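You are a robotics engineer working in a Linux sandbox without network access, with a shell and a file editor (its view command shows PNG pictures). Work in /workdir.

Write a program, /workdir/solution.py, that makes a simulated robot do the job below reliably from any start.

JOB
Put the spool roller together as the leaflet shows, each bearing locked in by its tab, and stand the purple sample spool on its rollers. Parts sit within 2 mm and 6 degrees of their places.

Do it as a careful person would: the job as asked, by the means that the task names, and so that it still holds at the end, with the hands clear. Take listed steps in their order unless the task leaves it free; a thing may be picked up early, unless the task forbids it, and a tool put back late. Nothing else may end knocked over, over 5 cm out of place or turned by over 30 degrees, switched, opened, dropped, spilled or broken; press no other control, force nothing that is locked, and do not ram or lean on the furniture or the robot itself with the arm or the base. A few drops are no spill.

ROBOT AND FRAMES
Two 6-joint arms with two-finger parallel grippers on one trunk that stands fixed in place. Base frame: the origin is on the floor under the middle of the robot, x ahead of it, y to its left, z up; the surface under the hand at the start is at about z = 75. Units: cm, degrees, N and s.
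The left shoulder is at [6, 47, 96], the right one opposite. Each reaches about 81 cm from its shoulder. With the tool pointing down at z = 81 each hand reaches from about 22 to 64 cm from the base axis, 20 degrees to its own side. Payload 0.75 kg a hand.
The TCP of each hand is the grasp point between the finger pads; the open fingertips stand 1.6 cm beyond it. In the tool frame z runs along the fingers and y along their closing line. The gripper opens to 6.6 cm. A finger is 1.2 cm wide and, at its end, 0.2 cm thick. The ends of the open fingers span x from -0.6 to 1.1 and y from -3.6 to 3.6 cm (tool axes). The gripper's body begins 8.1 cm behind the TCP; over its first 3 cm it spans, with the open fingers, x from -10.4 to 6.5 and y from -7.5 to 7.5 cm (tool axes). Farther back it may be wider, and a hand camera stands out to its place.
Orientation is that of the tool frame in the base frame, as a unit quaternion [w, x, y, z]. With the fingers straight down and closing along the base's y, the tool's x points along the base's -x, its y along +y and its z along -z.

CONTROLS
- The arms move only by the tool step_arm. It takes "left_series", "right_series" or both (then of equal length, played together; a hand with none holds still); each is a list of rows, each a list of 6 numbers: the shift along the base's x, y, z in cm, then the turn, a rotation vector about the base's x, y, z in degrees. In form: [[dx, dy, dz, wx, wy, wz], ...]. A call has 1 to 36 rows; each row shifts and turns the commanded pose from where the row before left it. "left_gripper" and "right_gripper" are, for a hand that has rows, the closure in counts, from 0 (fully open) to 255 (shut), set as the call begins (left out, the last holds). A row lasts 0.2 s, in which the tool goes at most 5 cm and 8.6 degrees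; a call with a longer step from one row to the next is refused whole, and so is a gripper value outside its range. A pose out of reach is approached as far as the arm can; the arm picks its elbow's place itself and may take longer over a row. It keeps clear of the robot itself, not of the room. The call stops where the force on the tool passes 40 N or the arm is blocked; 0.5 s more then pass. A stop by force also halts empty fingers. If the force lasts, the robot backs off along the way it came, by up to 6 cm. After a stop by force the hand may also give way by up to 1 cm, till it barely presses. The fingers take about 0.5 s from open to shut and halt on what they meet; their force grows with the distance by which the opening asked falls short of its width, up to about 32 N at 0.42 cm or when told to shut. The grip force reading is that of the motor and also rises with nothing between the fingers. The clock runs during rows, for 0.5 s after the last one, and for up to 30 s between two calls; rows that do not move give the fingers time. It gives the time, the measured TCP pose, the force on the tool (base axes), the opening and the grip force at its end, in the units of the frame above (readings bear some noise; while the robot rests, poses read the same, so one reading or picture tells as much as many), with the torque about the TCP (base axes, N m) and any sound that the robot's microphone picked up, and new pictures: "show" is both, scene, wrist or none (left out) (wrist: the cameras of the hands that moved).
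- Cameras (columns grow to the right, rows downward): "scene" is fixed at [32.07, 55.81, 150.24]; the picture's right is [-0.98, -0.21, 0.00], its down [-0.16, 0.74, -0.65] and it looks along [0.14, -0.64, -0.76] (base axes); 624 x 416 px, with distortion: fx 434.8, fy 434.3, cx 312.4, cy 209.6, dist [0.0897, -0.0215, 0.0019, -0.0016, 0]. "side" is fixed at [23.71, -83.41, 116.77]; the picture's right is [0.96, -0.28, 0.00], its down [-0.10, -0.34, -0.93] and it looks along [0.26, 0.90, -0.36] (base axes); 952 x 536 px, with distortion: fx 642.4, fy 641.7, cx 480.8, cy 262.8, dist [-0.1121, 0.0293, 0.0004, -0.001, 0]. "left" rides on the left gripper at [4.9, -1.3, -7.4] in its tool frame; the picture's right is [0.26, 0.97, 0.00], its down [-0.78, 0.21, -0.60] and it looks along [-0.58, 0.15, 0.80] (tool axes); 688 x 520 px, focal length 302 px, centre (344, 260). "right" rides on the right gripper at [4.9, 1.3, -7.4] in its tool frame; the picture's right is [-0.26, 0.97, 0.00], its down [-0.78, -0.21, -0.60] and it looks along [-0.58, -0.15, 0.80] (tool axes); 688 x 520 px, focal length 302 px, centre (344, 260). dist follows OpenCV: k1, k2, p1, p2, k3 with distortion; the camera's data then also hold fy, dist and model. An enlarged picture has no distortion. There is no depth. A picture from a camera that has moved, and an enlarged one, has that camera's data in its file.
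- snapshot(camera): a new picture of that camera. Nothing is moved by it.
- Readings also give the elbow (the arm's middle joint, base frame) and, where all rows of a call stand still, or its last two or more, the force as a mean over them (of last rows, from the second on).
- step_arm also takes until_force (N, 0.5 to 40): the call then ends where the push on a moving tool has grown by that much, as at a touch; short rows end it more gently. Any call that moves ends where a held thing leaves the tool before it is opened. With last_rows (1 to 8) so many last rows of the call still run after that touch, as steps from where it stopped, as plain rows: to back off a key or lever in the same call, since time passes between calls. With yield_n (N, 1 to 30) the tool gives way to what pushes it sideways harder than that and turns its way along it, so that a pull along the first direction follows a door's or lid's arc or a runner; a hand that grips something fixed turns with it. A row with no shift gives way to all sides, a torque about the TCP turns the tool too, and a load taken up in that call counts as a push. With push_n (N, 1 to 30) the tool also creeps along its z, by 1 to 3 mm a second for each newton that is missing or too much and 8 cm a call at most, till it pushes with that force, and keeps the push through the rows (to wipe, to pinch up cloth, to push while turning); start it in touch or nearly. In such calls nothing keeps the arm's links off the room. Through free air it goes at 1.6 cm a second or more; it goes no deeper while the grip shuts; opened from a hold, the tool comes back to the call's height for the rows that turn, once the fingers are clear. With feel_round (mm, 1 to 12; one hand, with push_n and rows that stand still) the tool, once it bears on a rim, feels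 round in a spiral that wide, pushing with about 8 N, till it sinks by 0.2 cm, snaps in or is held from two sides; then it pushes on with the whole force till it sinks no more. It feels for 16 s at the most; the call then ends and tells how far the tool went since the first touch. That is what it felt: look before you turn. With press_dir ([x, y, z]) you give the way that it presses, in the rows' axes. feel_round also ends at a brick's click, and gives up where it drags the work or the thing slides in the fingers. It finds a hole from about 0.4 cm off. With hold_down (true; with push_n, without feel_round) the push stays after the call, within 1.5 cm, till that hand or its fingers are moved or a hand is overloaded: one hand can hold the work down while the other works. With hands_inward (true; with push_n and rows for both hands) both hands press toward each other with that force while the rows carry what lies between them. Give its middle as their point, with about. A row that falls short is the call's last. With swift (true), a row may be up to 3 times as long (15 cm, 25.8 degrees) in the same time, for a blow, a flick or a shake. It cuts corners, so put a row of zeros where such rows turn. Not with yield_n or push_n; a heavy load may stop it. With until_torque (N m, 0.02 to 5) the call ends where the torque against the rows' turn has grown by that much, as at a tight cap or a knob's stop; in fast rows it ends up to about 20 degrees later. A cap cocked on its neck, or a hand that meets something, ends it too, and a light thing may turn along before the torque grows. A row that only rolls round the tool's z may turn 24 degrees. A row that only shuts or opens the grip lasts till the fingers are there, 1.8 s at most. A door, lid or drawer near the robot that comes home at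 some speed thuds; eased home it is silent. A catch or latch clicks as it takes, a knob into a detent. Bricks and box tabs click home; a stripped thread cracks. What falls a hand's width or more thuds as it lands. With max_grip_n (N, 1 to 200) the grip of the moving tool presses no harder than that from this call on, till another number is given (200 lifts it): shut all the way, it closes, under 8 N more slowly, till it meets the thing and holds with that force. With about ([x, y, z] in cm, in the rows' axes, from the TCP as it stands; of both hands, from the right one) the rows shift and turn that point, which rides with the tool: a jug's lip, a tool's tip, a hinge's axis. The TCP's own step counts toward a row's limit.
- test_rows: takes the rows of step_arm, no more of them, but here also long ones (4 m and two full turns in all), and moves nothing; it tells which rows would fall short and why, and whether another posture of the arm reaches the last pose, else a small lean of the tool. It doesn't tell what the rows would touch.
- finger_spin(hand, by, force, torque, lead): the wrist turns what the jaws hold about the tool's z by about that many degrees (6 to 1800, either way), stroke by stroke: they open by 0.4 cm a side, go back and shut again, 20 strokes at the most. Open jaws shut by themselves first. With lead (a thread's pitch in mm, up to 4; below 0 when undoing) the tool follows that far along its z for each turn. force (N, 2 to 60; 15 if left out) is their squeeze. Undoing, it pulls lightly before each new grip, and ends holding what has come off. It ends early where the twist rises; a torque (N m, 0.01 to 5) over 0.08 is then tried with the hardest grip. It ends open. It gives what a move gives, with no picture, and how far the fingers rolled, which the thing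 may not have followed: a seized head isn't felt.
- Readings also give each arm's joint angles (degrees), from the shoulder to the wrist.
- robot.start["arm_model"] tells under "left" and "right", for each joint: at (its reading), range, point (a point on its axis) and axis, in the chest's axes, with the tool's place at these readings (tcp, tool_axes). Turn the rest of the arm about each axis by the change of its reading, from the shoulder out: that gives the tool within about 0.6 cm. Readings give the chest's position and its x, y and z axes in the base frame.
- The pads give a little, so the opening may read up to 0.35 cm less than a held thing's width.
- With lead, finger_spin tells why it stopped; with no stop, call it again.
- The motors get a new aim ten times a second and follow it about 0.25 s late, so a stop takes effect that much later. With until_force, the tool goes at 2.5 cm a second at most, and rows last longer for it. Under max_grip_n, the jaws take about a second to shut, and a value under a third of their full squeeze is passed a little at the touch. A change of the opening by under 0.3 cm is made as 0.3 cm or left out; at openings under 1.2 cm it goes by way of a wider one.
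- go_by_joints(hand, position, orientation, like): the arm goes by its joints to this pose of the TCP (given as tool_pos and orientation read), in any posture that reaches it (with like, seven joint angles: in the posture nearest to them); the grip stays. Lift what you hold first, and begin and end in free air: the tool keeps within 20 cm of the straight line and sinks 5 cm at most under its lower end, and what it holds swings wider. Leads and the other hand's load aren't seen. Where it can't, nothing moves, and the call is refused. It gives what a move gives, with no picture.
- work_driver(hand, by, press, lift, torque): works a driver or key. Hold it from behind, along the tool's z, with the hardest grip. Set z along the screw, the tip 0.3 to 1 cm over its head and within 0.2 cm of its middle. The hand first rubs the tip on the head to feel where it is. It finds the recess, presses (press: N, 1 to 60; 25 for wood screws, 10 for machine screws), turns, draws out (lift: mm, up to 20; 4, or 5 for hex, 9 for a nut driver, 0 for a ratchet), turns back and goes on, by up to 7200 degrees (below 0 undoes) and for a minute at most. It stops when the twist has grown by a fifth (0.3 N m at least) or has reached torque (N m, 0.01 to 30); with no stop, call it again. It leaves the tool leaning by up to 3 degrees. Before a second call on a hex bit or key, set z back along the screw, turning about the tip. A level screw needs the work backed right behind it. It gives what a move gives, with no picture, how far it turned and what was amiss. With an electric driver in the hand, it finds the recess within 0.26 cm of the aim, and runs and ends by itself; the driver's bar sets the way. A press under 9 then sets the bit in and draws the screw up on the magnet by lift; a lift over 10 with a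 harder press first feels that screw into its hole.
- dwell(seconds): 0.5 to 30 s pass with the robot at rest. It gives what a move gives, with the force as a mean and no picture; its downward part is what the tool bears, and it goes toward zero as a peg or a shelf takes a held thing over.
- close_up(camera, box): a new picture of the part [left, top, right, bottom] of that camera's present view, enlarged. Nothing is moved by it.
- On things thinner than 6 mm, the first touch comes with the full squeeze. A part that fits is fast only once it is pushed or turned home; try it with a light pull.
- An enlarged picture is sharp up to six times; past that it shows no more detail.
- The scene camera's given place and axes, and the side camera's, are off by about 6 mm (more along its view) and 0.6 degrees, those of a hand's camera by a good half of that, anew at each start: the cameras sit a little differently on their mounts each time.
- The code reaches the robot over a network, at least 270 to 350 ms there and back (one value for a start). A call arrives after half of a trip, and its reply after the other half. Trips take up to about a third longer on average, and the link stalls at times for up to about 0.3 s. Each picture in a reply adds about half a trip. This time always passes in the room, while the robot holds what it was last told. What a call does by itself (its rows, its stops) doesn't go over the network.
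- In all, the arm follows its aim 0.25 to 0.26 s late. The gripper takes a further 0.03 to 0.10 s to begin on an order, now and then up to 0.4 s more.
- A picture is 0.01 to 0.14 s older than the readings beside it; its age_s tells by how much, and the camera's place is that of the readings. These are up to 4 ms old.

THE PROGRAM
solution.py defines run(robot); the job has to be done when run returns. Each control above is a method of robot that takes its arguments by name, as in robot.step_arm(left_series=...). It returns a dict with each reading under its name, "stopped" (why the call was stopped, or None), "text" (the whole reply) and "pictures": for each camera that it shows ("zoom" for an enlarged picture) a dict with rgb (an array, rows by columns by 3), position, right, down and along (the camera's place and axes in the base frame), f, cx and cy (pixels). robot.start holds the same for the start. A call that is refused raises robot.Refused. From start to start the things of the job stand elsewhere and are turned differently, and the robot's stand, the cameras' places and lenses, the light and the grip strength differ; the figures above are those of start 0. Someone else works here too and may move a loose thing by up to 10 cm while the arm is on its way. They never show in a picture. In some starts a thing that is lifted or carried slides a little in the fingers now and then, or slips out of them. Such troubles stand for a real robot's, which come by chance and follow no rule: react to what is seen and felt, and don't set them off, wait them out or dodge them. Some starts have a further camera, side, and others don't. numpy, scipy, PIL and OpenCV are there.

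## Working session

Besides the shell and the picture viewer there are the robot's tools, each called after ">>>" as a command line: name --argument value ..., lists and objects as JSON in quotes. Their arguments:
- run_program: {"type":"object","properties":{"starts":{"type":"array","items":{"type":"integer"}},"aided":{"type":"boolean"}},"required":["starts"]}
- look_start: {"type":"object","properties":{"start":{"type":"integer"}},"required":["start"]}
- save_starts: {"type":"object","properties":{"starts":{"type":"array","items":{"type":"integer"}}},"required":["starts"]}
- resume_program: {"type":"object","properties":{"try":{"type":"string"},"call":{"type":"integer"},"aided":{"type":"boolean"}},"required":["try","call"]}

Start 0 reads:
t: 0.0
left_tool_pos: [34.21, 9.06, 103.73]
left_orientation: [-0.007, 0.002, 1.0, 0.01]
left_contact_force: [-0.5, 0.2, -0.3]
left_torque: [0.0, 0.03, 0.03]
left_finger_gap: 6.61
left_grasp_force: 0.1
left_joint angles: [53.4, 24.5, 0.0, 59.9, 0.0, 96.9, 53.2]
left_elbow: [16.68, 32.7, 120.81]
right_tool_pos: [36.11, -20.94, 104.16]
right_orientation: [-0.008, -0.002, 1.0, -0.007]
right_contact_force: [0.7, -1.0, 0.1]
right_torque: [0.01, -0.01, 0.01]
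right_finger_gap: 6.61
right_grasp_force: 0.1
right_joint angles: [40.9, 8.4, 0.0, 83.0, 0.1, 89.9, 40.6]
right_elbow: [13.7, -40.29, 124.81]
chest position: [0.0, 0.01, 96.01]
chest axes: [[1.0, -0.0002, 0.0], [0.0002, 1.0, 0.0], [0.0, 0.0, 1.0]]
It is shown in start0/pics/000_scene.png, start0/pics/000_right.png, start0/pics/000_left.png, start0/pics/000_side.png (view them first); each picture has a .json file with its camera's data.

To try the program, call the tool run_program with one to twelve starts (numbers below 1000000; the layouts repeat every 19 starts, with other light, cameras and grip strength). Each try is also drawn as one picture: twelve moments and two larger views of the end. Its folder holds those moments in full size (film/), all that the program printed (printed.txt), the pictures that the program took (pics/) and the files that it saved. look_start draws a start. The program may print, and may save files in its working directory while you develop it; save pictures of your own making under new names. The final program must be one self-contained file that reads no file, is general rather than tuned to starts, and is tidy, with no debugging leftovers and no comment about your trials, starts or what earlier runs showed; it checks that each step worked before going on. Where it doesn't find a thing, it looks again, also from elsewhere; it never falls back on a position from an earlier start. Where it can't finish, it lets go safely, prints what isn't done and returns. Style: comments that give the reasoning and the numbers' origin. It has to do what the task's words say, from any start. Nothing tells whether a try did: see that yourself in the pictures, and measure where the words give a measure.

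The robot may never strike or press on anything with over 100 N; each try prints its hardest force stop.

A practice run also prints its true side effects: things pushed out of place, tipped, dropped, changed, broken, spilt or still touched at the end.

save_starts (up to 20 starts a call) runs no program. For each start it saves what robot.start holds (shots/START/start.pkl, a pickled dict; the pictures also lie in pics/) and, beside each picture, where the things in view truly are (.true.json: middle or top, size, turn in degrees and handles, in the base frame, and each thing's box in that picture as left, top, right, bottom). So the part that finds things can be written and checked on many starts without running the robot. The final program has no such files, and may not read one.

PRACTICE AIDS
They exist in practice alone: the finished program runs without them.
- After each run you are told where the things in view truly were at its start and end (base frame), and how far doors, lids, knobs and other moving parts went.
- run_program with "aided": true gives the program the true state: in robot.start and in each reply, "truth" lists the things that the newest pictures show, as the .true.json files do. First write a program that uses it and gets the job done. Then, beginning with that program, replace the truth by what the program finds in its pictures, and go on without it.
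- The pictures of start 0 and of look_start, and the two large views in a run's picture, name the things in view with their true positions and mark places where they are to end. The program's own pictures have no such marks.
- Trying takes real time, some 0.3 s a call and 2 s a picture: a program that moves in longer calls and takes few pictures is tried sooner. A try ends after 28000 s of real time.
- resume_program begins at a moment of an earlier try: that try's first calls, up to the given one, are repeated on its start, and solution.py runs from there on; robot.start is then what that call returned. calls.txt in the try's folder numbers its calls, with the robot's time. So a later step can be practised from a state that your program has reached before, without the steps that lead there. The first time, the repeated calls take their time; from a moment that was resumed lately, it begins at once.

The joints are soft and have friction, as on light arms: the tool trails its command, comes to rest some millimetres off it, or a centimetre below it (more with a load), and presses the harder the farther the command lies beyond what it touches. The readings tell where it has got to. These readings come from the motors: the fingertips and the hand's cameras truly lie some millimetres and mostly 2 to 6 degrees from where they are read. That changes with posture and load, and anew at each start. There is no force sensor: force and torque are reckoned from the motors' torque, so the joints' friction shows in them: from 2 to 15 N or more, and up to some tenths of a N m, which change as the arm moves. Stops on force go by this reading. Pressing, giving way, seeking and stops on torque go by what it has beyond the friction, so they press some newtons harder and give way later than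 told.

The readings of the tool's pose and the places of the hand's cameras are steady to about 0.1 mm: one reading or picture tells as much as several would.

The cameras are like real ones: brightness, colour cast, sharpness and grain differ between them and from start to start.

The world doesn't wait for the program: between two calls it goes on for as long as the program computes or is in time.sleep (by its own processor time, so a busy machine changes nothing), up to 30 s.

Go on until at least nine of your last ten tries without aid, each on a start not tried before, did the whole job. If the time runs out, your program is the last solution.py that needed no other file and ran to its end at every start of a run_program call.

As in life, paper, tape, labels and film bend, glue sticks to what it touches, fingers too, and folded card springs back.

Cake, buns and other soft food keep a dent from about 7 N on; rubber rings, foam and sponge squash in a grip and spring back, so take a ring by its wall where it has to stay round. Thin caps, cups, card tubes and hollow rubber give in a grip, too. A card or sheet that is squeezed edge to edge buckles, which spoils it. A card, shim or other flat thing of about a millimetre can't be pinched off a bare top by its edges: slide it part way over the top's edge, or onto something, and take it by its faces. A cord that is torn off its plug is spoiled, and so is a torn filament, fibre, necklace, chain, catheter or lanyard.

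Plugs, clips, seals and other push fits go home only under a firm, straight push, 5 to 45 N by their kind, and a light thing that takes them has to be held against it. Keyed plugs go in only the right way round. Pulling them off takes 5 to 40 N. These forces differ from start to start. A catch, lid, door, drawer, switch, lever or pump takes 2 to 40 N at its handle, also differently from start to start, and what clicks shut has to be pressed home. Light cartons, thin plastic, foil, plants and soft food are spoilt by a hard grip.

```bash
cd /workdir; ls -laR . | head -60; for f in start0/pics/*.json; do echo $f; cat $f; echo; done; nproc; free -g; python3 -V
```

```text
.:
total 16
drwxr-xr-x  4 agent agent 4096 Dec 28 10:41 .
drwxr-xr-x 22 root  root  4096 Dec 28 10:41 ..
drwxr-xr-x  2 agent agent 4096 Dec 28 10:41 pics
drwxr-xr-x  3 agent agent 4096 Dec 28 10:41 start0

./pics:
total 8
drwxr-xr-x 2 agent agent 4096 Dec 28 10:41 .
drwxr-xr-x 4 agent agent 4096 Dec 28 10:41 ..

./start0:
total 12
drwxr-xr-x 3 agent agent 4096 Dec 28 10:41 .
drwxr-xr-x 4 agent agent 4096 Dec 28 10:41 ..
drwxr-xr-x 2 agent agent 4096 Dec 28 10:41 pics

./start0/pics:
total 2128
drwxr-xr-x 2 agent agent   4096 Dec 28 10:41 .
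drwxr-xr-x 3 agent agent   4096 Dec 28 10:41 ..
-rw-r--r-- 1 agent agent    195 Jan  1  1970 000_left.json
-rw-r--r-- 1 agent agent 467449 Jan  1  1970 000_left.png
-rw-r--r-- 1 agent agent    198 Jan  1  1970 000_right.json
-rw-r--r-- 1 agent agent 561721 Jan  1  1970 000_right.png
-rw-r--r-- 1 agent agent    276 Jan  1  1970 000_scene.json
-rw-r--r-- 1 agent agent 442939 Jan  1  1970 000_scene.png
-rw-r--r-- 1 agent agent    274 Jan  1  1970 000_side.json
-rw-r--r-- 1 agent agent 668788 Jan  1  1970 000_side.png
start0/pics/000_left.json
{"position": [29.43, 7.69, 111.18], "right": [-0.2523, 0.9674, 0.0213], "down": [0.7846, 0.1916, 0.5897], "along": [0.5664, 0.1655, -0.8074], "f": 302.3, "cx": 344.0, "cy": 260.0, "age_s": 0.028}
start0/pics/000_right.json
{"position": [31.41, -19.68, 111.64], "right": [0.2532, 0.9672, -0.0173], "down": [0.7857, -0.1952, 0.5871], "along": [0.5645, -0.1622, -0.8093], "f": 302.3, "cx": 344.0, "cy": 260.0, "age_s": 0.05}
start0/pics/000_scene.json
{"position": [32.07, 55.81, 150.24], "right": [-0.9767, -0.2146, 0.0], "down": [-0.1629, 0.7416, -0.6508], "along": [0.1397, -0.6356, -0.7592], "f": 434.8, "cx": 312.4, "cy": 209.6, "fy": 434.3, "dist": [0.0897, -0.0215, 0.0019, -0.0016, 0], "model": "radial", "age_s": 0.031}
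start0/pics/000_side.json
{"position": [23.71, -83.41, 116.77], "right": [0.9612, -0.276, 0.0], "down": [-0.0987, -0.3439, -0.9338], "along": [0.2577, 0.8975, -0.3578], "f": 642.4, "cx": 480.8, "cy": 262.8, "fy": 641.7, "dist": [-0.1121, 0.0293, 0.0004, -0.001, 0], "model": "radial", "age_s": 0.033}
2
               total        used        free      shared  buff/cache   available
Mem:               3           0           3           0           0           3
Swap:              0           0           0
Python 3.13.15
```

View /workdir/start0/pics/000_scene.png

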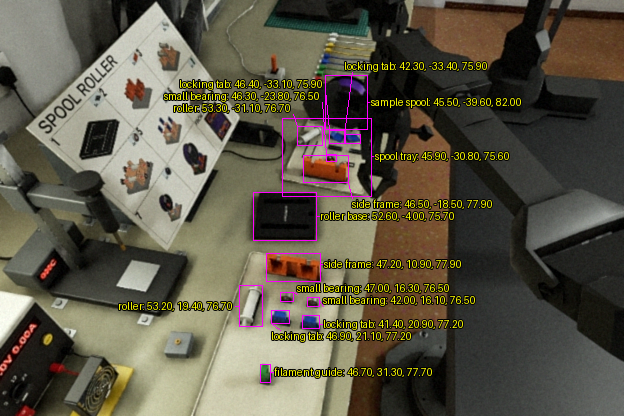

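View /workdir/start0/pics/000_right.png

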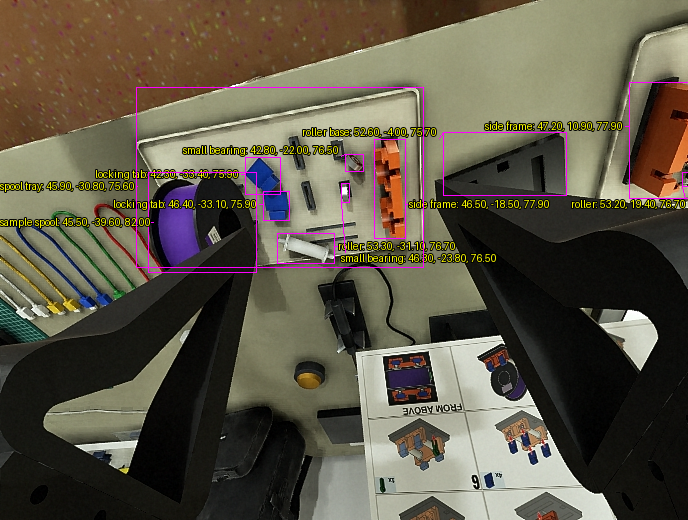

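View /workdir/start0/pics/000_left.png

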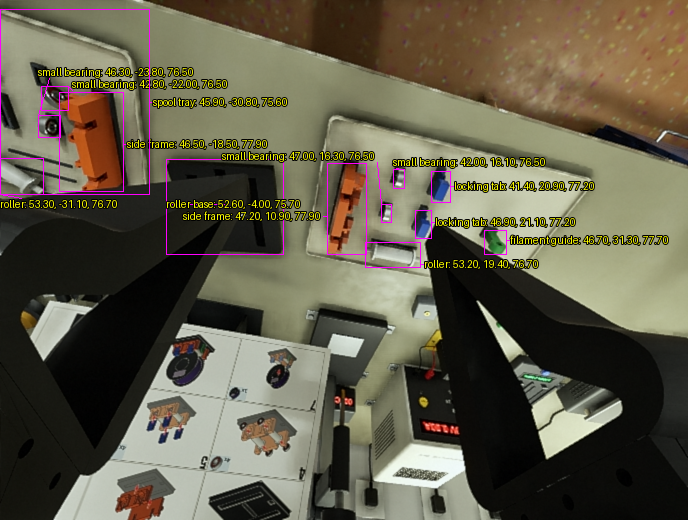

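View /workdir/start0/pics/000_side.png

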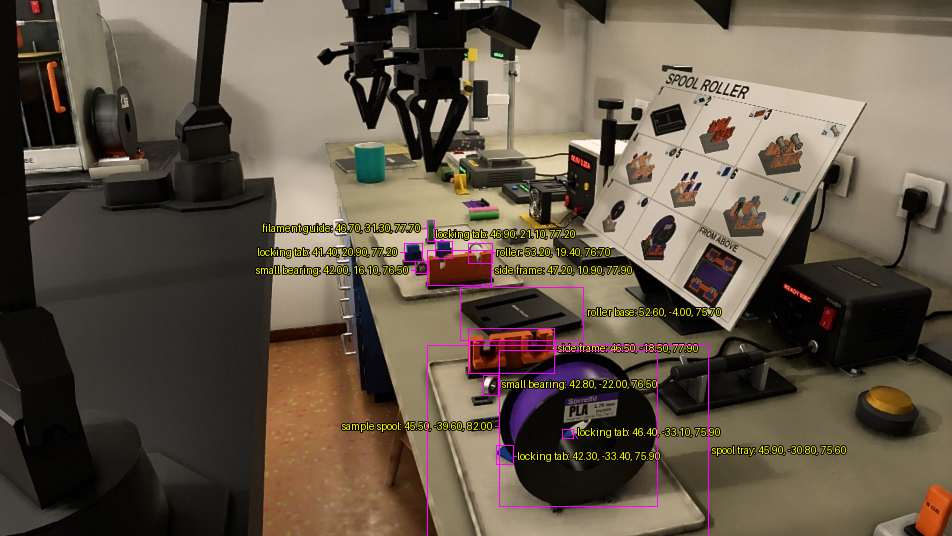

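>>> save_starts --starts '[0,1,2,3,4,5,6,7,8,9,10,11,12,13,14,15,16,17,18]'

```text
shots/0: start.pkl, pics/000_scene.true.json, pics/000_right.true.json, pics/000_left.true.json, pics/000_side.true.json
shots/1: start.pkl, pics/000_scene.true.json, pics/000_right.true.json, pics/000_left.true.json, pics/000_side.true.json
shots/2: start.pkl, pics/000_scene.true.json, pics/000_right.true.json, pics/000_left.true.json, pics/000_side.true.json
shots/3: start.pkl, pics/000_scene.true.json, pics/000_right.true.json, pics/000_left.true.json, pics/000_side.true.json
shots/4: start.pkl, pics/000_scene.true.json, pics/000_right.true.json, pics/000_left.true.json, pics/000_side.true.json
shots/5: start.pkl, pics/000_scene.true.json, pics/000_right.true.json, pics/000_left.true.json, pics/000_side.true.json
shots/6: start.pkl, pics/000_scene.true.json, pics/000_right.true.json, pics/000_left.true.json, pics/000_side.true.json
shots/7: start.pkl, pics/000_scene.true.json, pics/000_right.true.json, pics/000_left.true.json, pics/000_side.true.json
shots/8: start.pkl, pics/000_scene.true.json, pics/000_right.true.json, pics/000_left.true.json, pics/000_side.true.json
shots/9: start.pkl, pics/000_scene.true.json, pics/000_right.true.json, pics/000_left.true.json, pics/000_side.true.json
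shots/10: start.pkl, pics/000_scene.true.json, pics/000_right.true.json, pics/000_left.true.json, pics/000_side.true.json
shots/11: start.pkl, pics/000_scene.true.json, pics/000_right.true.json, pics/000_left.true.json, pics/000_side.true.json
shots/12: start.pkl, pics/000_scene.true.json, pics/000_right.true.json, pics/000_left.true.json, pics/000_side.true.json
shots/13: start.pkl, pics/000_scene.true.json, pics/000_right.true.json, pics/000_left.true.json, pics/000_side.true.json
shots/14: start.pkl, pics/000_scene.true.json, pics/000_right.true.json, pics/000_left.true.json, pics/000_side.true.json
shots/15: start.pkl, pics/000_scene.true.json, pics/000_right.true.json, pics/000_left.true.json, pics/000_side.true.json
shots/16: start.pkl, pics/000_scene.true.json, pics/000_right.true.json, pics/000_left.true.json, pics/000_side.true.json
shots/17: start.pkl, pics/000_scene.true.json, pics/000_right.true.json, pics/000_left.true.json, pics/000_side.true.json
shots/18: start.pkl, pics/000_scene.true.json, pics/000_right.true.json, pics/000_left.true.json, pics/000_side.true.json
```

```bash
cd /workdir; cat > solution.py <<'E'
import numpy as np, cv2
def run(robot):
    print(robot.start.keys())
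    print(robot.start['text'])
    print(robot.start['arm_model'])
    print(robot.start.get('truth'))
    print([m for m in dir(robot) if not m.startswith('_')])
    def cu(cam, box, name):
        r = robot.close_up(camera=cam, box=box)
        p = r['pictures']['zoom']
        print({k:(v if k!='rgb' else v.shape) for k,v in p.items()}, r['text'])
        cv2.imwrite(name+'.png', p['rgb'][:,:,::-1])
    cu('side',[580,60,880,340],'leaf')
    cu('side',[620,70,760,170],'l1')
    cu('side',[730,90,870,190],'l2')
    cu('side',[600,130,740,230],'l3')
    cu('side',[700,160,840,260],'l4')
    cu('side',[580,190,760,320],'l5')
    cu('side',[380,210,600,340],'p1')
    cu('side',[440,310,680,520],'p2')
    cu('right',[130,80,430,280],'p3')
    cu('left',[300,110,520,280],'p4')
    cu('scene',[220,180,340,260],'p5')
    cu('scene',[220,240,360,400],'p6')
    cu('scene',[270,60,390,200],'p7')
E
```

```text
(no output)
```

>>> run_program --starts '[0]' --aided true

```text
start 0: the program ran to its end; ended at 7 s after 13 calls; force stops 0; side effects: none; picture: runs/002_start0/film.png
truly, at the start (base frame, cm): roller base middle [52.6, -4.0, 75.7], turned -78.0 degrees; side frame middle [47.2, 10.9, 77.9], turned 91.0 degrees; roller middle [53.2, 19.4, 76.7], turned -89.0 degrees; small bearing middle [42.0, 16.1, 76.5], turned -89.0 degrees; locking tab middle [41.4, 20.9, 77.2], turned -89.0 degrees; small bearing middle [47.0, 16.3, 76.5], turned -89.0 degrees; locking tab middle [46.9, 21.1, 77.2], turned -89.0 degrees; side frame middle [46.5, -18.5, 77.9], turned -93.0 degrees; roller middle [53.3, -31.1, 76.7], turned -123.0 degrees; small bearing middle [42.8, -22.0, 76.5], turned -51.0 degrees; locking tab middle [42.3, -33.4, 75.9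], turned 32.0 degrees; small bearing middle [46.3, -23.8, 76.5], turned -93.0 degrees; locking tab middle [46.4, -33.1, 75.9], turned -10.0 degrees; filament guide middle [46.7, 31.3, 77.7], turned -89.0 degrees; sample spool middle [45.5, -39.6, 82.0], turned -93.0 degrees; spool tray middle [45.9, -30.8, 75.6], turned -93.0 degrees
truly, at the end (base frame, cm): roller base middle [52.6, -4.0, 75.7], turned -78.0 degrees; side frame middle [47.2, 10.9, 77.9], turned 91.0 degrees; roller middle [53.2, 19.4, 76.7], turned -89.0 degrees; small bearing middle [42.0, 16.1, 76.5], turned -89.0 degrees; locking tab middle [41.4, 20.9, 77.2], turned -89.0 degrees; small bearing middle [47.0, 16.3, 76.5], turned -89.0 degrees; locking tab middle [46.9, 21.1, 77.2], turned -89.0 degrees; side frame middle [46.5, -18.5, 77.9], turned -93.0 degrees; roller middle [53.3, -31.1, 76.7], turned -123.0 degrees; small bearing middle [42.8, -22.0, 76.5], turned -51.0 degrees; locking tab middle [42.3, -33.4, 75.9], turned 32.0 degrees; small bearing middle [46.3, -23.8, 76.5], turned -93.0 degrees; locking tab middle [46.4, -33.1, 75.9], turned -10.0 degrees; filament guide middle [46.7, 31.3, 77.7], turned -89.0 degrees; sample spool middle [45.5, -39.6, 82.0], turned -93.0 degrees; spool tray middle [45.9, -30.8, 75.6], turned -93.0 degrees
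_s': 0.036, 'rgb': (537, 952, 3)} 5.15 times; it has an f, cx and cy of its own
{'position': array([ 23.71, -83.41, 116.77]), 'right': array([ 0.9612, -0.276 ,  0.    ]), 'down': array([-0.0987, -0.3439, -0.9338]), 'along': array([ 0.2577,  0.8975, -0.3578]), 'f': 2587.7, 'cx': -300.5, 'cy': 300.7, 'age_s': 0.04, 'rgb': (537, 952, 3)} 4.03 times; it has an f, cx and cy of its own
{'position': array([ 23.71, -83.41, 116.77]), 'right': array([ 0.9612, -0.276 ,  0.    ]), 'down': array([-0.0987, -0.3439, -0.9338]), 'along': array([ 0.2577,  0.8975, -0.3578]), 'f': 2634.9, 'cx': 437.5, 'cy': 217.7, 'age_s': 0.035, 'rgb': (537, 952, 3)} 4.10 times; it has an f, cx and cy of its own
{'position': array([ 23.71, -83.41, 116.77]), 'right': array([ 0.9612, -0.276 ,  0.    ]), 'down': array([-0.0987, -0.3439, -0.9338]), 'along': array([ 0.2577,  0.8975, -0.3578]), 'f': 1583.7, 'cx': 274.0, 'cy': -116.6, 'age_s': 0.029, 'rgb': (537, 952, 3)} 2.47 times; it has an f, cx and cy of its own
{'position': array([ 31.4 , -19.69, 111.66]), 'right': array([ 0.2531,  0.9673, -0.0183]), 'down': array([ 0.7862, -0.1946,  0.5866]), 'along': array([ 0.5639, -0.1628, -0.8096]), 'f': 693.2, 'cx': 490.8, 'cy': 443.5, 'age_s': 0.028, 'rgb': (520, 688, 3)} 2.29 times; it has an f, cx and cy of its own
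{'position': array([ 29.43,   7.67, 111.17]), 'right': array([-0.2525,  0.9674,  0.0197]), 'down': array([0.7848, 0.1929, 0.589 ]), 'along': array([ 0.566 ,  0.1642, -0.8079]), 'f': 924.5, 'cx': 142.1, 'cy': 458.8, 'age_s': 0.033, 'rgb': (520, 688, 3)} 3.06 times; it has an f, cx and cy of its own
{'position': array([ 32.07,  55.81, 150.24]), 'right': array([-0.9767, -0.2146,  0.    ]), 'down': array([-0.1629,  0.7416, -0.6508]), 'along': array([ 0.1397, -0.6356, -0.7592]), 'f': 2248.4, 'cx': 478.2, 'cy': 153.3, 'age_s': 0.045, 'rgb': (414, 624, 3)} 5.17 times; it has an f, cx and cy of its own
{'position': array([ 32.07,  55.81, 150.24]), 'right': array([-0.9767, -0.2146,  0.    ]), 'down': array([-0.1629,  0.7416, -0.6508]), 'along': array([ 0.1397, -0.6356, -0.7592]), 'f': 1147.1, 'cx': 370.4, 'cy': -79.8, 'age_s': 0.049, 'rgb': (414, 624, 3)} 2.64 times; it has an f, cx and cy of its own
{'position': array([ 32.07,  55.81, 150.24]), 'right': array([-0.9767, -0.2146,  0.    ]), 'down': array([-0.1629,  0.7416, -0.6508]), 'along': array([ 0.1397, -0.6356, -0.7592]), 'f': 1295.9, 'cx': 259.5, 'cy': 442.5, 'age_s': 0.037, 'rgb': (414, 624, 3)} 2.98 times; it has an f, cx and cy of its own
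```

```bash
cd /workdir; ls runs/* runs/002_start0/*; head -c 9000 runs/002_start0/printed.txt; cat runs/002_start0/calls.txt; cat shots/0/pics/000_scene.true.json
```

```text
runs/002_start0/calls.txt
runs/002_start0/film.png
runs/002_start0/l1.png
runs/002_start0/l2.png
runs/002_start0/l3.png
runs/002_start0/l4.png
runs/002_start0/l5.png
runs/002_start0/leaf.png
runs/002_start0/p1.png
runs/002_start0/p2.png
runs/002_start0/p3.png
runs/002_start0/p4.png
runs/002_start0/p5.png
runs/002_start0/p6.png
runs/002_start0/p7.png
runs/002_start0/printed.txt
runs/002_start0/solution.py

runs/002_start0:
calls.txt
film
film.png
l1.png
l2.png
l3.png
l4.png
l5.png
leaf.png
p1.png
p2.png
p3.png
p4.png
p5.png
p6.png
p7.png
pics
printed.txt
solution.py

runs/002_start0/film:
00_0s.png
01_0s.png
02_0s.png
03_5s.png
04_5s.png
05_5s.png
06_5s.png
07_5s.png
08_5s.png
09_7s.png
10_7s.png
11_7s.png

runs/002_start0/pics:
000_left.json
000_left.png
000_right.json
000_right.png
000_scene.json
000_scene.png
000_side.json
000_side.png
001_zoom.json
001_zoom.png
002_zoom.json
002_zoom.png
003_zoom.json
003_zoom.png
004_zoom.json
004_zoom.png
005_zoom.json
005_zoom.png
006_zoom.json
006_zoom.png
007_zoom.json
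007_zoom.png
008_zoom.json
008_zoom.png
009_zoom.json
009_zoom.png
010_zoom.json
010_zoom.png
012_zoom.json
012_zoom.png
013_zoom.json
013_zoom.png
014_zoom.json
014_zoom.png
dict_keys(['stopped', 'text', 't', 'left_tool_pos', 'left_orientation', 'left_contact_force', 'left_torque', 'left_finger_gap', 'left_grasp_force', 'left_joint angles', 'left_elbow', 'right_tool_pos', 'right_orientation', 'right_contact_force', 'right_torque', 'right_finger_gap', 'right_grasp_force', 'right_joint angles', 'right_elbow', 'chest position', 'chest axes', 'truth', 'pictures', 'arm_model'])
t: 0.0
left_tool_pos: [34.21, 9.06, 103.73]
left_orientation: [-0.007, 0.002, 1.0, 0.01]
left_contact_force: [-0.5, 0.2, -0.3]
left_torque: [0.0, 0.03, 0.03]
left_finger_gap: 6.61
left_grasp_force: 0.1
left_joint angles: [53.4, 24.5, 0.0, 59.9, 0.0, 96.9, 53.2]
left_elbow: [16.68, 32.7, 120.81]
right_tool_pos: [36.11, -20.94, 104.16]
right_orientation: [-0.008, -0.002, 1.0, -0.007]
right_contact_force: [0.7, -1.0, 0.1]
right_torque: [0.01, -0.01, 0.01]
right_finger_gap: 6.61
right_grasp_force: 0.1
right_joint angles: [40.9, 8.4, 0.0, 83.0, 0.1, 89.9, 40.6]
right_elbow: [13.7, -40.29, 124.81]
chest position: [0.0, 0.01, 96.01]
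chest axes: [[1.0, -0.0002, 0.0], [0.0002, 1.0, 0.0], [0.0, 0.0, 1.0]]
{'left': {'at': [53.37, 24.53, 0.01, 59.91, 0.04, 96.92, 53.18], 'range': [[-175.0, 175.0], [-104.0, 70.0], [0.0, 0.0], [2.0, 178.0], [-175.0, 175.0], [-105.0, 126.0], [-175.0, 175.0]], 'point': [[6.0, 47.0, -4.81], [6.0, 47.0, 0.0], [6.0, 47.0, 0.0], [16.66, 32.65, 24.82], [28.54, 16.68, 26.75], [34.48, 8.69, 27.72], [34.32, 8.89, 17.25]], 'axis': [[0.0, 0.0, -1.0], [0.8025, 0.5966, 0.0], [0.0, 0.0, 0.0], [0.8025, 0.5966, 0.0], [-0.5938, 0.7988, -0.0968], [0.8026, 0.5965, -0.0007], [0.0148, -0.0187, 0.9997]], 'slides': [False, False, False, False, False, False, False], 'tcp': [34.19, 9.06, 7.75], 'tool_axes': [[-0.9999, 0.0025, 0.014], [0.0028, 0.9998, 0.0186], [-0.014, 0.0187, -0.9997]]}, 'right': {'at': [40.87, 8.36, 0.0, 82.96, 0.06, 89.93, 40.59], 'range': [[-175.0, 175.0], [-104.0, 70.0], [0.0, 0.0], [2.0, 178.0], [-175.0, 175.0], [-105.0, 126.0], [-175.0, 175.0]], 'point': [[6.0, -47.0, -4.8], [6.0, -47.0, 0.0], [6.0, -47.0, 0.0], [13.75, -40.29, 28.82], [28.88, -27.21, 28.36], [36.44, -20.67, 28.13], [36.26, -20.81, 17.65]], 'axis': [[0.0, 0.0, 1.0], [-0.6543, 0.7562, 0.0], [0.0, 0.0, 0.0], [-0.6543, 0.7562, 0.0], [0.756, 0.6541, -0.023], [-0.6543, 0.7562, 0.0011], [-0.0172, -0.0134, -0.9998]], 'slides': [False, False, False, False, False, False, False], 'tcp': [36.1, -20.93, 8.16], 'tool_axes': [[-0.9999, -0.004, 0.0164], [-0.0042, 0.9999, -0.0134], [-0.0164, -0.0134, -0.9998]]}}
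[{'name': 'roller base', 'centre': [52.6, -4.0, 75.7], 'size': [13.0, 13.2, 1.4], 'yaw': -78.0, 'tilt': 0, 'foot_top_z': [75.0, 76.4]}, {'name': 'side frame', 'centre': [47.2, 10.9, 77.9], 'size': [2.5, 10.4, 5.0], 'yaw': 91.0, 'tilt': 0, 'foot_top_z': [75.4, 80.4]}, {'name': 'roller', 'centre': [53.2, 19.4, 76.7], 'size': [8.3, 2.6, 2.6], 'yaw': -89.0, 'tilt': 0, 'foot_top_z': [75.4, 77.9]}, {'name': 'small bearing', 'centre': [42.0, 16.1, 76.5], 'size': [0.7, 2.2, 2.2], 'yaw': -89.0, 'tilt': 1, 'foot_top_z': [75.4, 77.6]}, {'name': 'locking tab', 'centre': [41.4, 20.9, 77.2], 'size': [1.2, 3.0, 3.6], 'yaw': -89.0, 'tilt': 0, 'foot_top_z': [75.4, 79.0]}, {'name': 'small bearing', 'centre': [47.0, 16.3, 76.5], 'size': [0.7, 2.2, 2.2], 'yaw': -89.0, 'tilt': 1, 'foot_top_z': [75.4, 77.6]}, {'name': 'locking tab', 'centre': [46.9, 21.1, 77.2], 'size': [1.2, 3.0, 3.6], 'yaw': -89.0, 'tilt': 0, 'foot_top_z': [75.4, 79.0]}, {'name': 'side frame', 'centre': [46.5, -18.5, 77.9], 'size': [2.5, 10.4, 5.0], 'yaw': -93.0, 'tilt': 0, 'foot_top_z': [75.4, 80.4]}, {'name': 'roller', 'centre': [53.3, -31.1, 76.7], 'size': [8.3, 2.6, 2.6], 'yaw': -123.0, 'tilt': 35, 'foot_top_z': [74.9, 78.5]}, {'name': 'small bearing', 'centre': [42.8, -22.0, 76.5], 'size': [0.7, 2.2, 2.2], 'yaw': -51.0, 'tilt': 5, 'foot_top_z': [75.3, 77.7]}, {'name': 'locking tab', 'centre': [42.3, -33.4, 75.9], 'size': [1.2, 3.0, 3.6], 'yaw': 32.0, 'tilt': 79, 'foot_top_z': [74.9, 76.8]}, {'name': 'small bearing', 'centre': [46.3, -23.8, 76.5], 'size': [0.7, 2.2, 2.2], 'yaw': -93.0, 'tilt': 1, 'foot_top_z': [75.4, 77.6]}, {'name': 'locking tab', 'centre': [46.4, -33.1, 75.9], 'size': [1.2, 3.0, 3.6], 'yaw': -10.0, 'tilt': 79, 'foot_top_z': [74.9, 76.8]}, {'name': 'filament guide', 'centre': [46.7, 31.3, 77.7], 'size':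 [2.0, 1.0, 4.6], 'yaw': -89.0, 'tilt': 0, 'foot_top_z': [75.4, 80.0]}, {'name': 'sample spool', 'centre': [45.5, -39.6, 82.0], 'size': [5.0, 13.2, 13.2], 'yaw': -93.0, 'tilt': 1, 'foot_top_z': [75.3, 88.7]}, {'name': 'spool tray', 'centre': [45.9, -30.8, 75.6], 'size': [33.0, 20.0, 1.3], 'yaw': -93.0, 'tilt': 0, 'foot_top_z': [75.0, 76.3]}]
['Refused', 'start']
{'position': array([ 23.71, -83.41, 116.77]), 'right': array([ 0.9612, -0.276 ,  0.    ]), 'down': array([-0.0987, -0.3439, -0.9338]), 'along': array([ 0.2577,  0.8975, -0.3578]), 'f': 1166.9, 'cx': 1.8, 'cy': 389.9, 'age_s': 0.028, 'rgb': (537, 952, 3)} 1.82 times; it has an f, cx and cy of its own
{'position': array([ 23.71, -83.41, 116.77]), 'right': array([ 0.9612, -0.276 ,  0.    ]), 'down': array([-0.0987, -0.3439, -0.9338]), 'along': array([ 0.2577,  0.8975, -0.3578]), 'f': 3257.2, 'cx': -611.8, 'cy': 1011.5, 'age_s': 0.033, 'rgb': (537, 952, 3)} 5.07 times; it has an f, cx and cy of its own
{'position': array([ 23.71, -83.41, 116.77]), 'right': array([ 0.9612, -0.276 ,  0.    ]), 'down': array([-0.0987, -0.3439, -0.9338]), 'along': array([ 0.2577,  0.8975, -0.3578]), 'f': 3198.5, 'cx': -1176.8, 'cy': 906.5, 'age_s': 0.017, 'rgb': (537, 952, 3)} 4.98 times; it has an f, cx and cy of its own
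{'position': array([ 23.71, -83.41, 116.77]), 'right': array([ 0.9612, -0.276 ,  0.    ]), 'down': array([-0.0987, -0.3439, -0.9338]), 'along': array([ 0.2577,  0.8975, -0.3578]), 'f': 3338.1, 'cx': -525.6, 'cy': 707.8, 'age_s': 0.018, 'rgb': (537, 952, 3)} 5.20 times; it has an f, cx and cy of its own
{'position': array([ 23.71, -83.41, 116.77]), 'right': array([ 0.9612, -0.276 ,  0.    ]), 'down': array([-0.0987, -0.3439, -0.9338]), 'along': array([ 0.2577,  0.8975, -0.3578]), 'f': 3309.7, 'cx': -1059.8, 'cy': 551.6, 'age_s': 0.036, 'rgb': (537, 952, 3)} 5.15 times; it has an f, cx and cy of its own
{'position': array([ 23.71, -83.41, 116.77]), 'right': array([ 0.9612, -0.276 ,  0.    ]), 'down': array([-0.0987, -0.3439, -0.9338]), 'along': array([ 0.2577,  0.8975, -0.3578]), 'f': 2587.7, 'cx': -300.5, 'cy': 300.7, 'age_s': 0.04, 'rgb': (537, 952, 3)} 4.03 times; it has an f, cx and cy of its own
{'position': array([ 23.71, -83.41, 116.77]), 'right': array([ 0.9612, -0.276 ,  0.    ]), 'down': array([-0.0987, -0.3439, -0.9338]), 'along': array([ 0.2577,  0.8975, -0.3578]), 'f': 2634.9, 'cx': 437.5, 'cy': 217.7, 'age_s': 0.035, 'rgb': (537, 952, 3)} 4.10 times; it has an f, cx and cy of its own
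{'position': array([ 23.71, -83.41, 116.77]), 'right': array([ 0.9612, -0.276 ,  0.    ]), 'down': array([-0.0987, -0.3439, -0.9338]), 'along': array([ 0.2577,  0.8975, -0.3578]), 'f': 1583.7, 'cx': 274.0, 'cy': -116.6, 'age_s': 0.029, 'rgb': (537, 952, 3)} 2.47 times; it has an f, cx and cy of its own
{'position': array([ 31.4 , -19.69, 111.66]), 'right': array([ 0.2531,  0.9673, -0.0183]), 'down': array([ 0.7862, -0.1946,  0.5866]), 'along': array([ 0.5639, -0.1628, -0.8096]), 'f': 693.2, 'cx': 490.8, 'cy': 443.5, 'age_s': 0.028, 'rgb': (520, 688, 3)} 2.29 times; it has an f, cx and cy of its own
{'position': array([ 29.43,   7.67, 111.17]), 'right': array([-0.2525,  0.9674,  0.0197]), 'down': array([0.7848, 0.1929, 0.589 ]), 'along': array([ 0.566 ,  0.1642, -0.8079]), 'f': 924.5, 'cx': 142.1, 'cy': 458.8, 'age_s': 0.033, 'rgb': (520, 688, 3)} 3.06 times; it has an f, cx and cy of its own
{'position': array([ 32.07,  55.81, 150.24]), 'right': array([-0.9767, -0.2146,  0.    ]), 'down': array([-0.1629,  0.7416, -0.6508]), 'along': array([ 0.1397, -0.6356, -0.7592]), 'f': 2248.4, 'cx': 478.2, 'cy': 153.3, 'age_s': 0.045, 'rgb': (414, 624, 3)} 5.17 times; it has an f, cx and cy of its own
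{'position': array([ 32.07,  55.81, 150.24]), 'right': array([-0.9767, -0.2146,  0.    ]), 'down': array([-0.1629,  0.7416, -0.6508]), 'along': array([ 0.1397, -0.6356, -0.7592]), 'f': 1147.1, 'cx': 370.4, 'cy': -79.8, 'age_s': 0.049, 'rgb': (414, 624, 3)} 2.64 times; it has an f, cx and cy of its own
{'position': array([ 32.07,  55.81, 150.24]), 'right': array([-0.9767, -0.2146,  0.    ]), 'down': array([-0.1629,  0.7416, -0.6508]), 'along': array([ 0.1397, -0.6356, -0.7592]), 'f': 1295.9, 'cx': 259.5, 'cy': 442.5, 'age_s': 0.037, 'rgb': (414, 624, 3)} 2.98 times; it has an f, cx and cy of its own
1 0.2 s close_up
2 0.8 s close_up
3 1.3 s close_up
4 1.9 s close_up
5 2.4 s close_up
6 2.9 s close_up
7 3.5 s close_up
8 4.0 s close_up
9 4.5 s close_up
10 5.1 s close_up
11 5.6 s close_up
12 6.1 s close_up
13 6.6 s close_up
{"time_s": 0.0, "things": [{"name": "roller base", "centre": [52.6, -4.0, 75.7], "size": [13.0, 13.2, 1.4], "yaw": -78.0, "tilt": 0, "foot_top_z": [75.0, 76.4], "box": [253, 192, 316, 240]}, {"name": "side frame", "centre": [47.2, 10.9, 77.9], "size": [2.5, 10.4, 5.0], "yaw": 91.0, "tilt": 0, "foot_top_z": [75.4, 80.4], "box": [266, 253, 320, 281]}, {"name": "roller", "centre": [53.2, 19.4, 76.7], "size": [8.3, 2.6, 2.6], "yaw": -89.0, "tilt": 0, "foot_top_z": [75.4, 77.9], "box": [239, 285, 262, 326]}, {"name": "small bearing", "centre": [42.0, 16.1, 76.5], "size": [0.7, 2.2, 2.2], "yaw": -89.0, "tilt": 1, "foot_top_z": [75.4, 77.6], "box": [307, 297, 319, 306]}, {"name": "locking tab", "centre": [41.4, 20.9, 77.2], "size": [1.2, 3.0, 3.6], "yaw": -89.0, "tilt": 0, "foot_top_z": [75.4, 79.0], "box": [302, 315, 319, 328]}, {"name": "small bearing", "centre": [47.0, 16.3, 76.5], "size": [0.7, 2.2, 2.2], "yaw": -89.0, "tilt": 1, "foot_top_z": [75.4, 77.6], "box":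 [280, 292, 293, 301]}, {"name": "locking tab", "centre": [46.9, 21.1, 77.2], "size": [1.2, 3.0, 3.6], "yaw": -89.0, "tilt": 0, "foot_top_z": [75.4, 79.0], "box": [271, 310, 289, 323]}, {"name": "side frame", "centre": [46.5, -18.5, 77.9], "size": [2.5, 10.4, 5.0], "yaw": -93.0, "tilt": 0, "foot_top_z": [75.4, 80.4], "box": [303, 155, 348, 182]}, {"name": "roller", "centre": [53.3, -31.1, 76.7], "size": [8.3, 2.6, 2.6], "yaw": -123.0, "tilt": 35, "foot_top_z": [74.9, 78.5], "box": [297, 126, 322, 145]}, {"name": "small bearing", "centre": [42.8, -22.0, 76.5], "size": [0.7, 2.2, 2.2], "yaw": -51.0, "tilt": 5, "foot_top_z": [75.3, 77.7]}, {"name": "locking tab", "centre": [42.3, -33.4, 75.9], "size": [1.2, 3.0, 3.6], "yaw": 32.0, "tilt": 79, "foot_top_z": [74.9, 76.8], "box": [344, 134, 360, 143]}, {"name": "small bearing", "centre": [46.3, -23.8, 76.5], "size": [0.7, 2.2, 2.2], "yaw": -93.0, "tilt": 1, "foot_top_z": [75.4, 77.6], "box": [326, 154, 336, 161]}, {"name": "locking tab", "centre": [46.4, -33.1, 75.9], "size": [1.2, 3.0, 3.6], "yaw": -10.0, "tilt": 79, "foot_top_z": [74.9, 76.8], "box": [329, 130, 345, 143]}, {"name": "filament guide", "centre": [46.7, 31.3, 77.7], "size": [2.0, 1.0, 4.6], "yaw": -89.0, "tilt": 0, "foot_top_z": [75.4, 80.0], "box": [260, 364, 270, 382]}, {"name": "sample spool", "centre": [45.5, -39.6, 82.0], "size": [5.0, 13.2, 13.2], "yaw": -93.0, "tilt": 1, "foot_top_z": [75.3, 88.7], "box": [325, 75, 367, 129]}, {"name": "spool tray", "centre": [45.9, -30.8, 75.6], "size": [33.0, 20.0, 1.3], "yaw": -93.0, "tilt": 0, "foot_top_z": [75.0, 76.3], "box": [282, 118, 371, 196]}]}
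```

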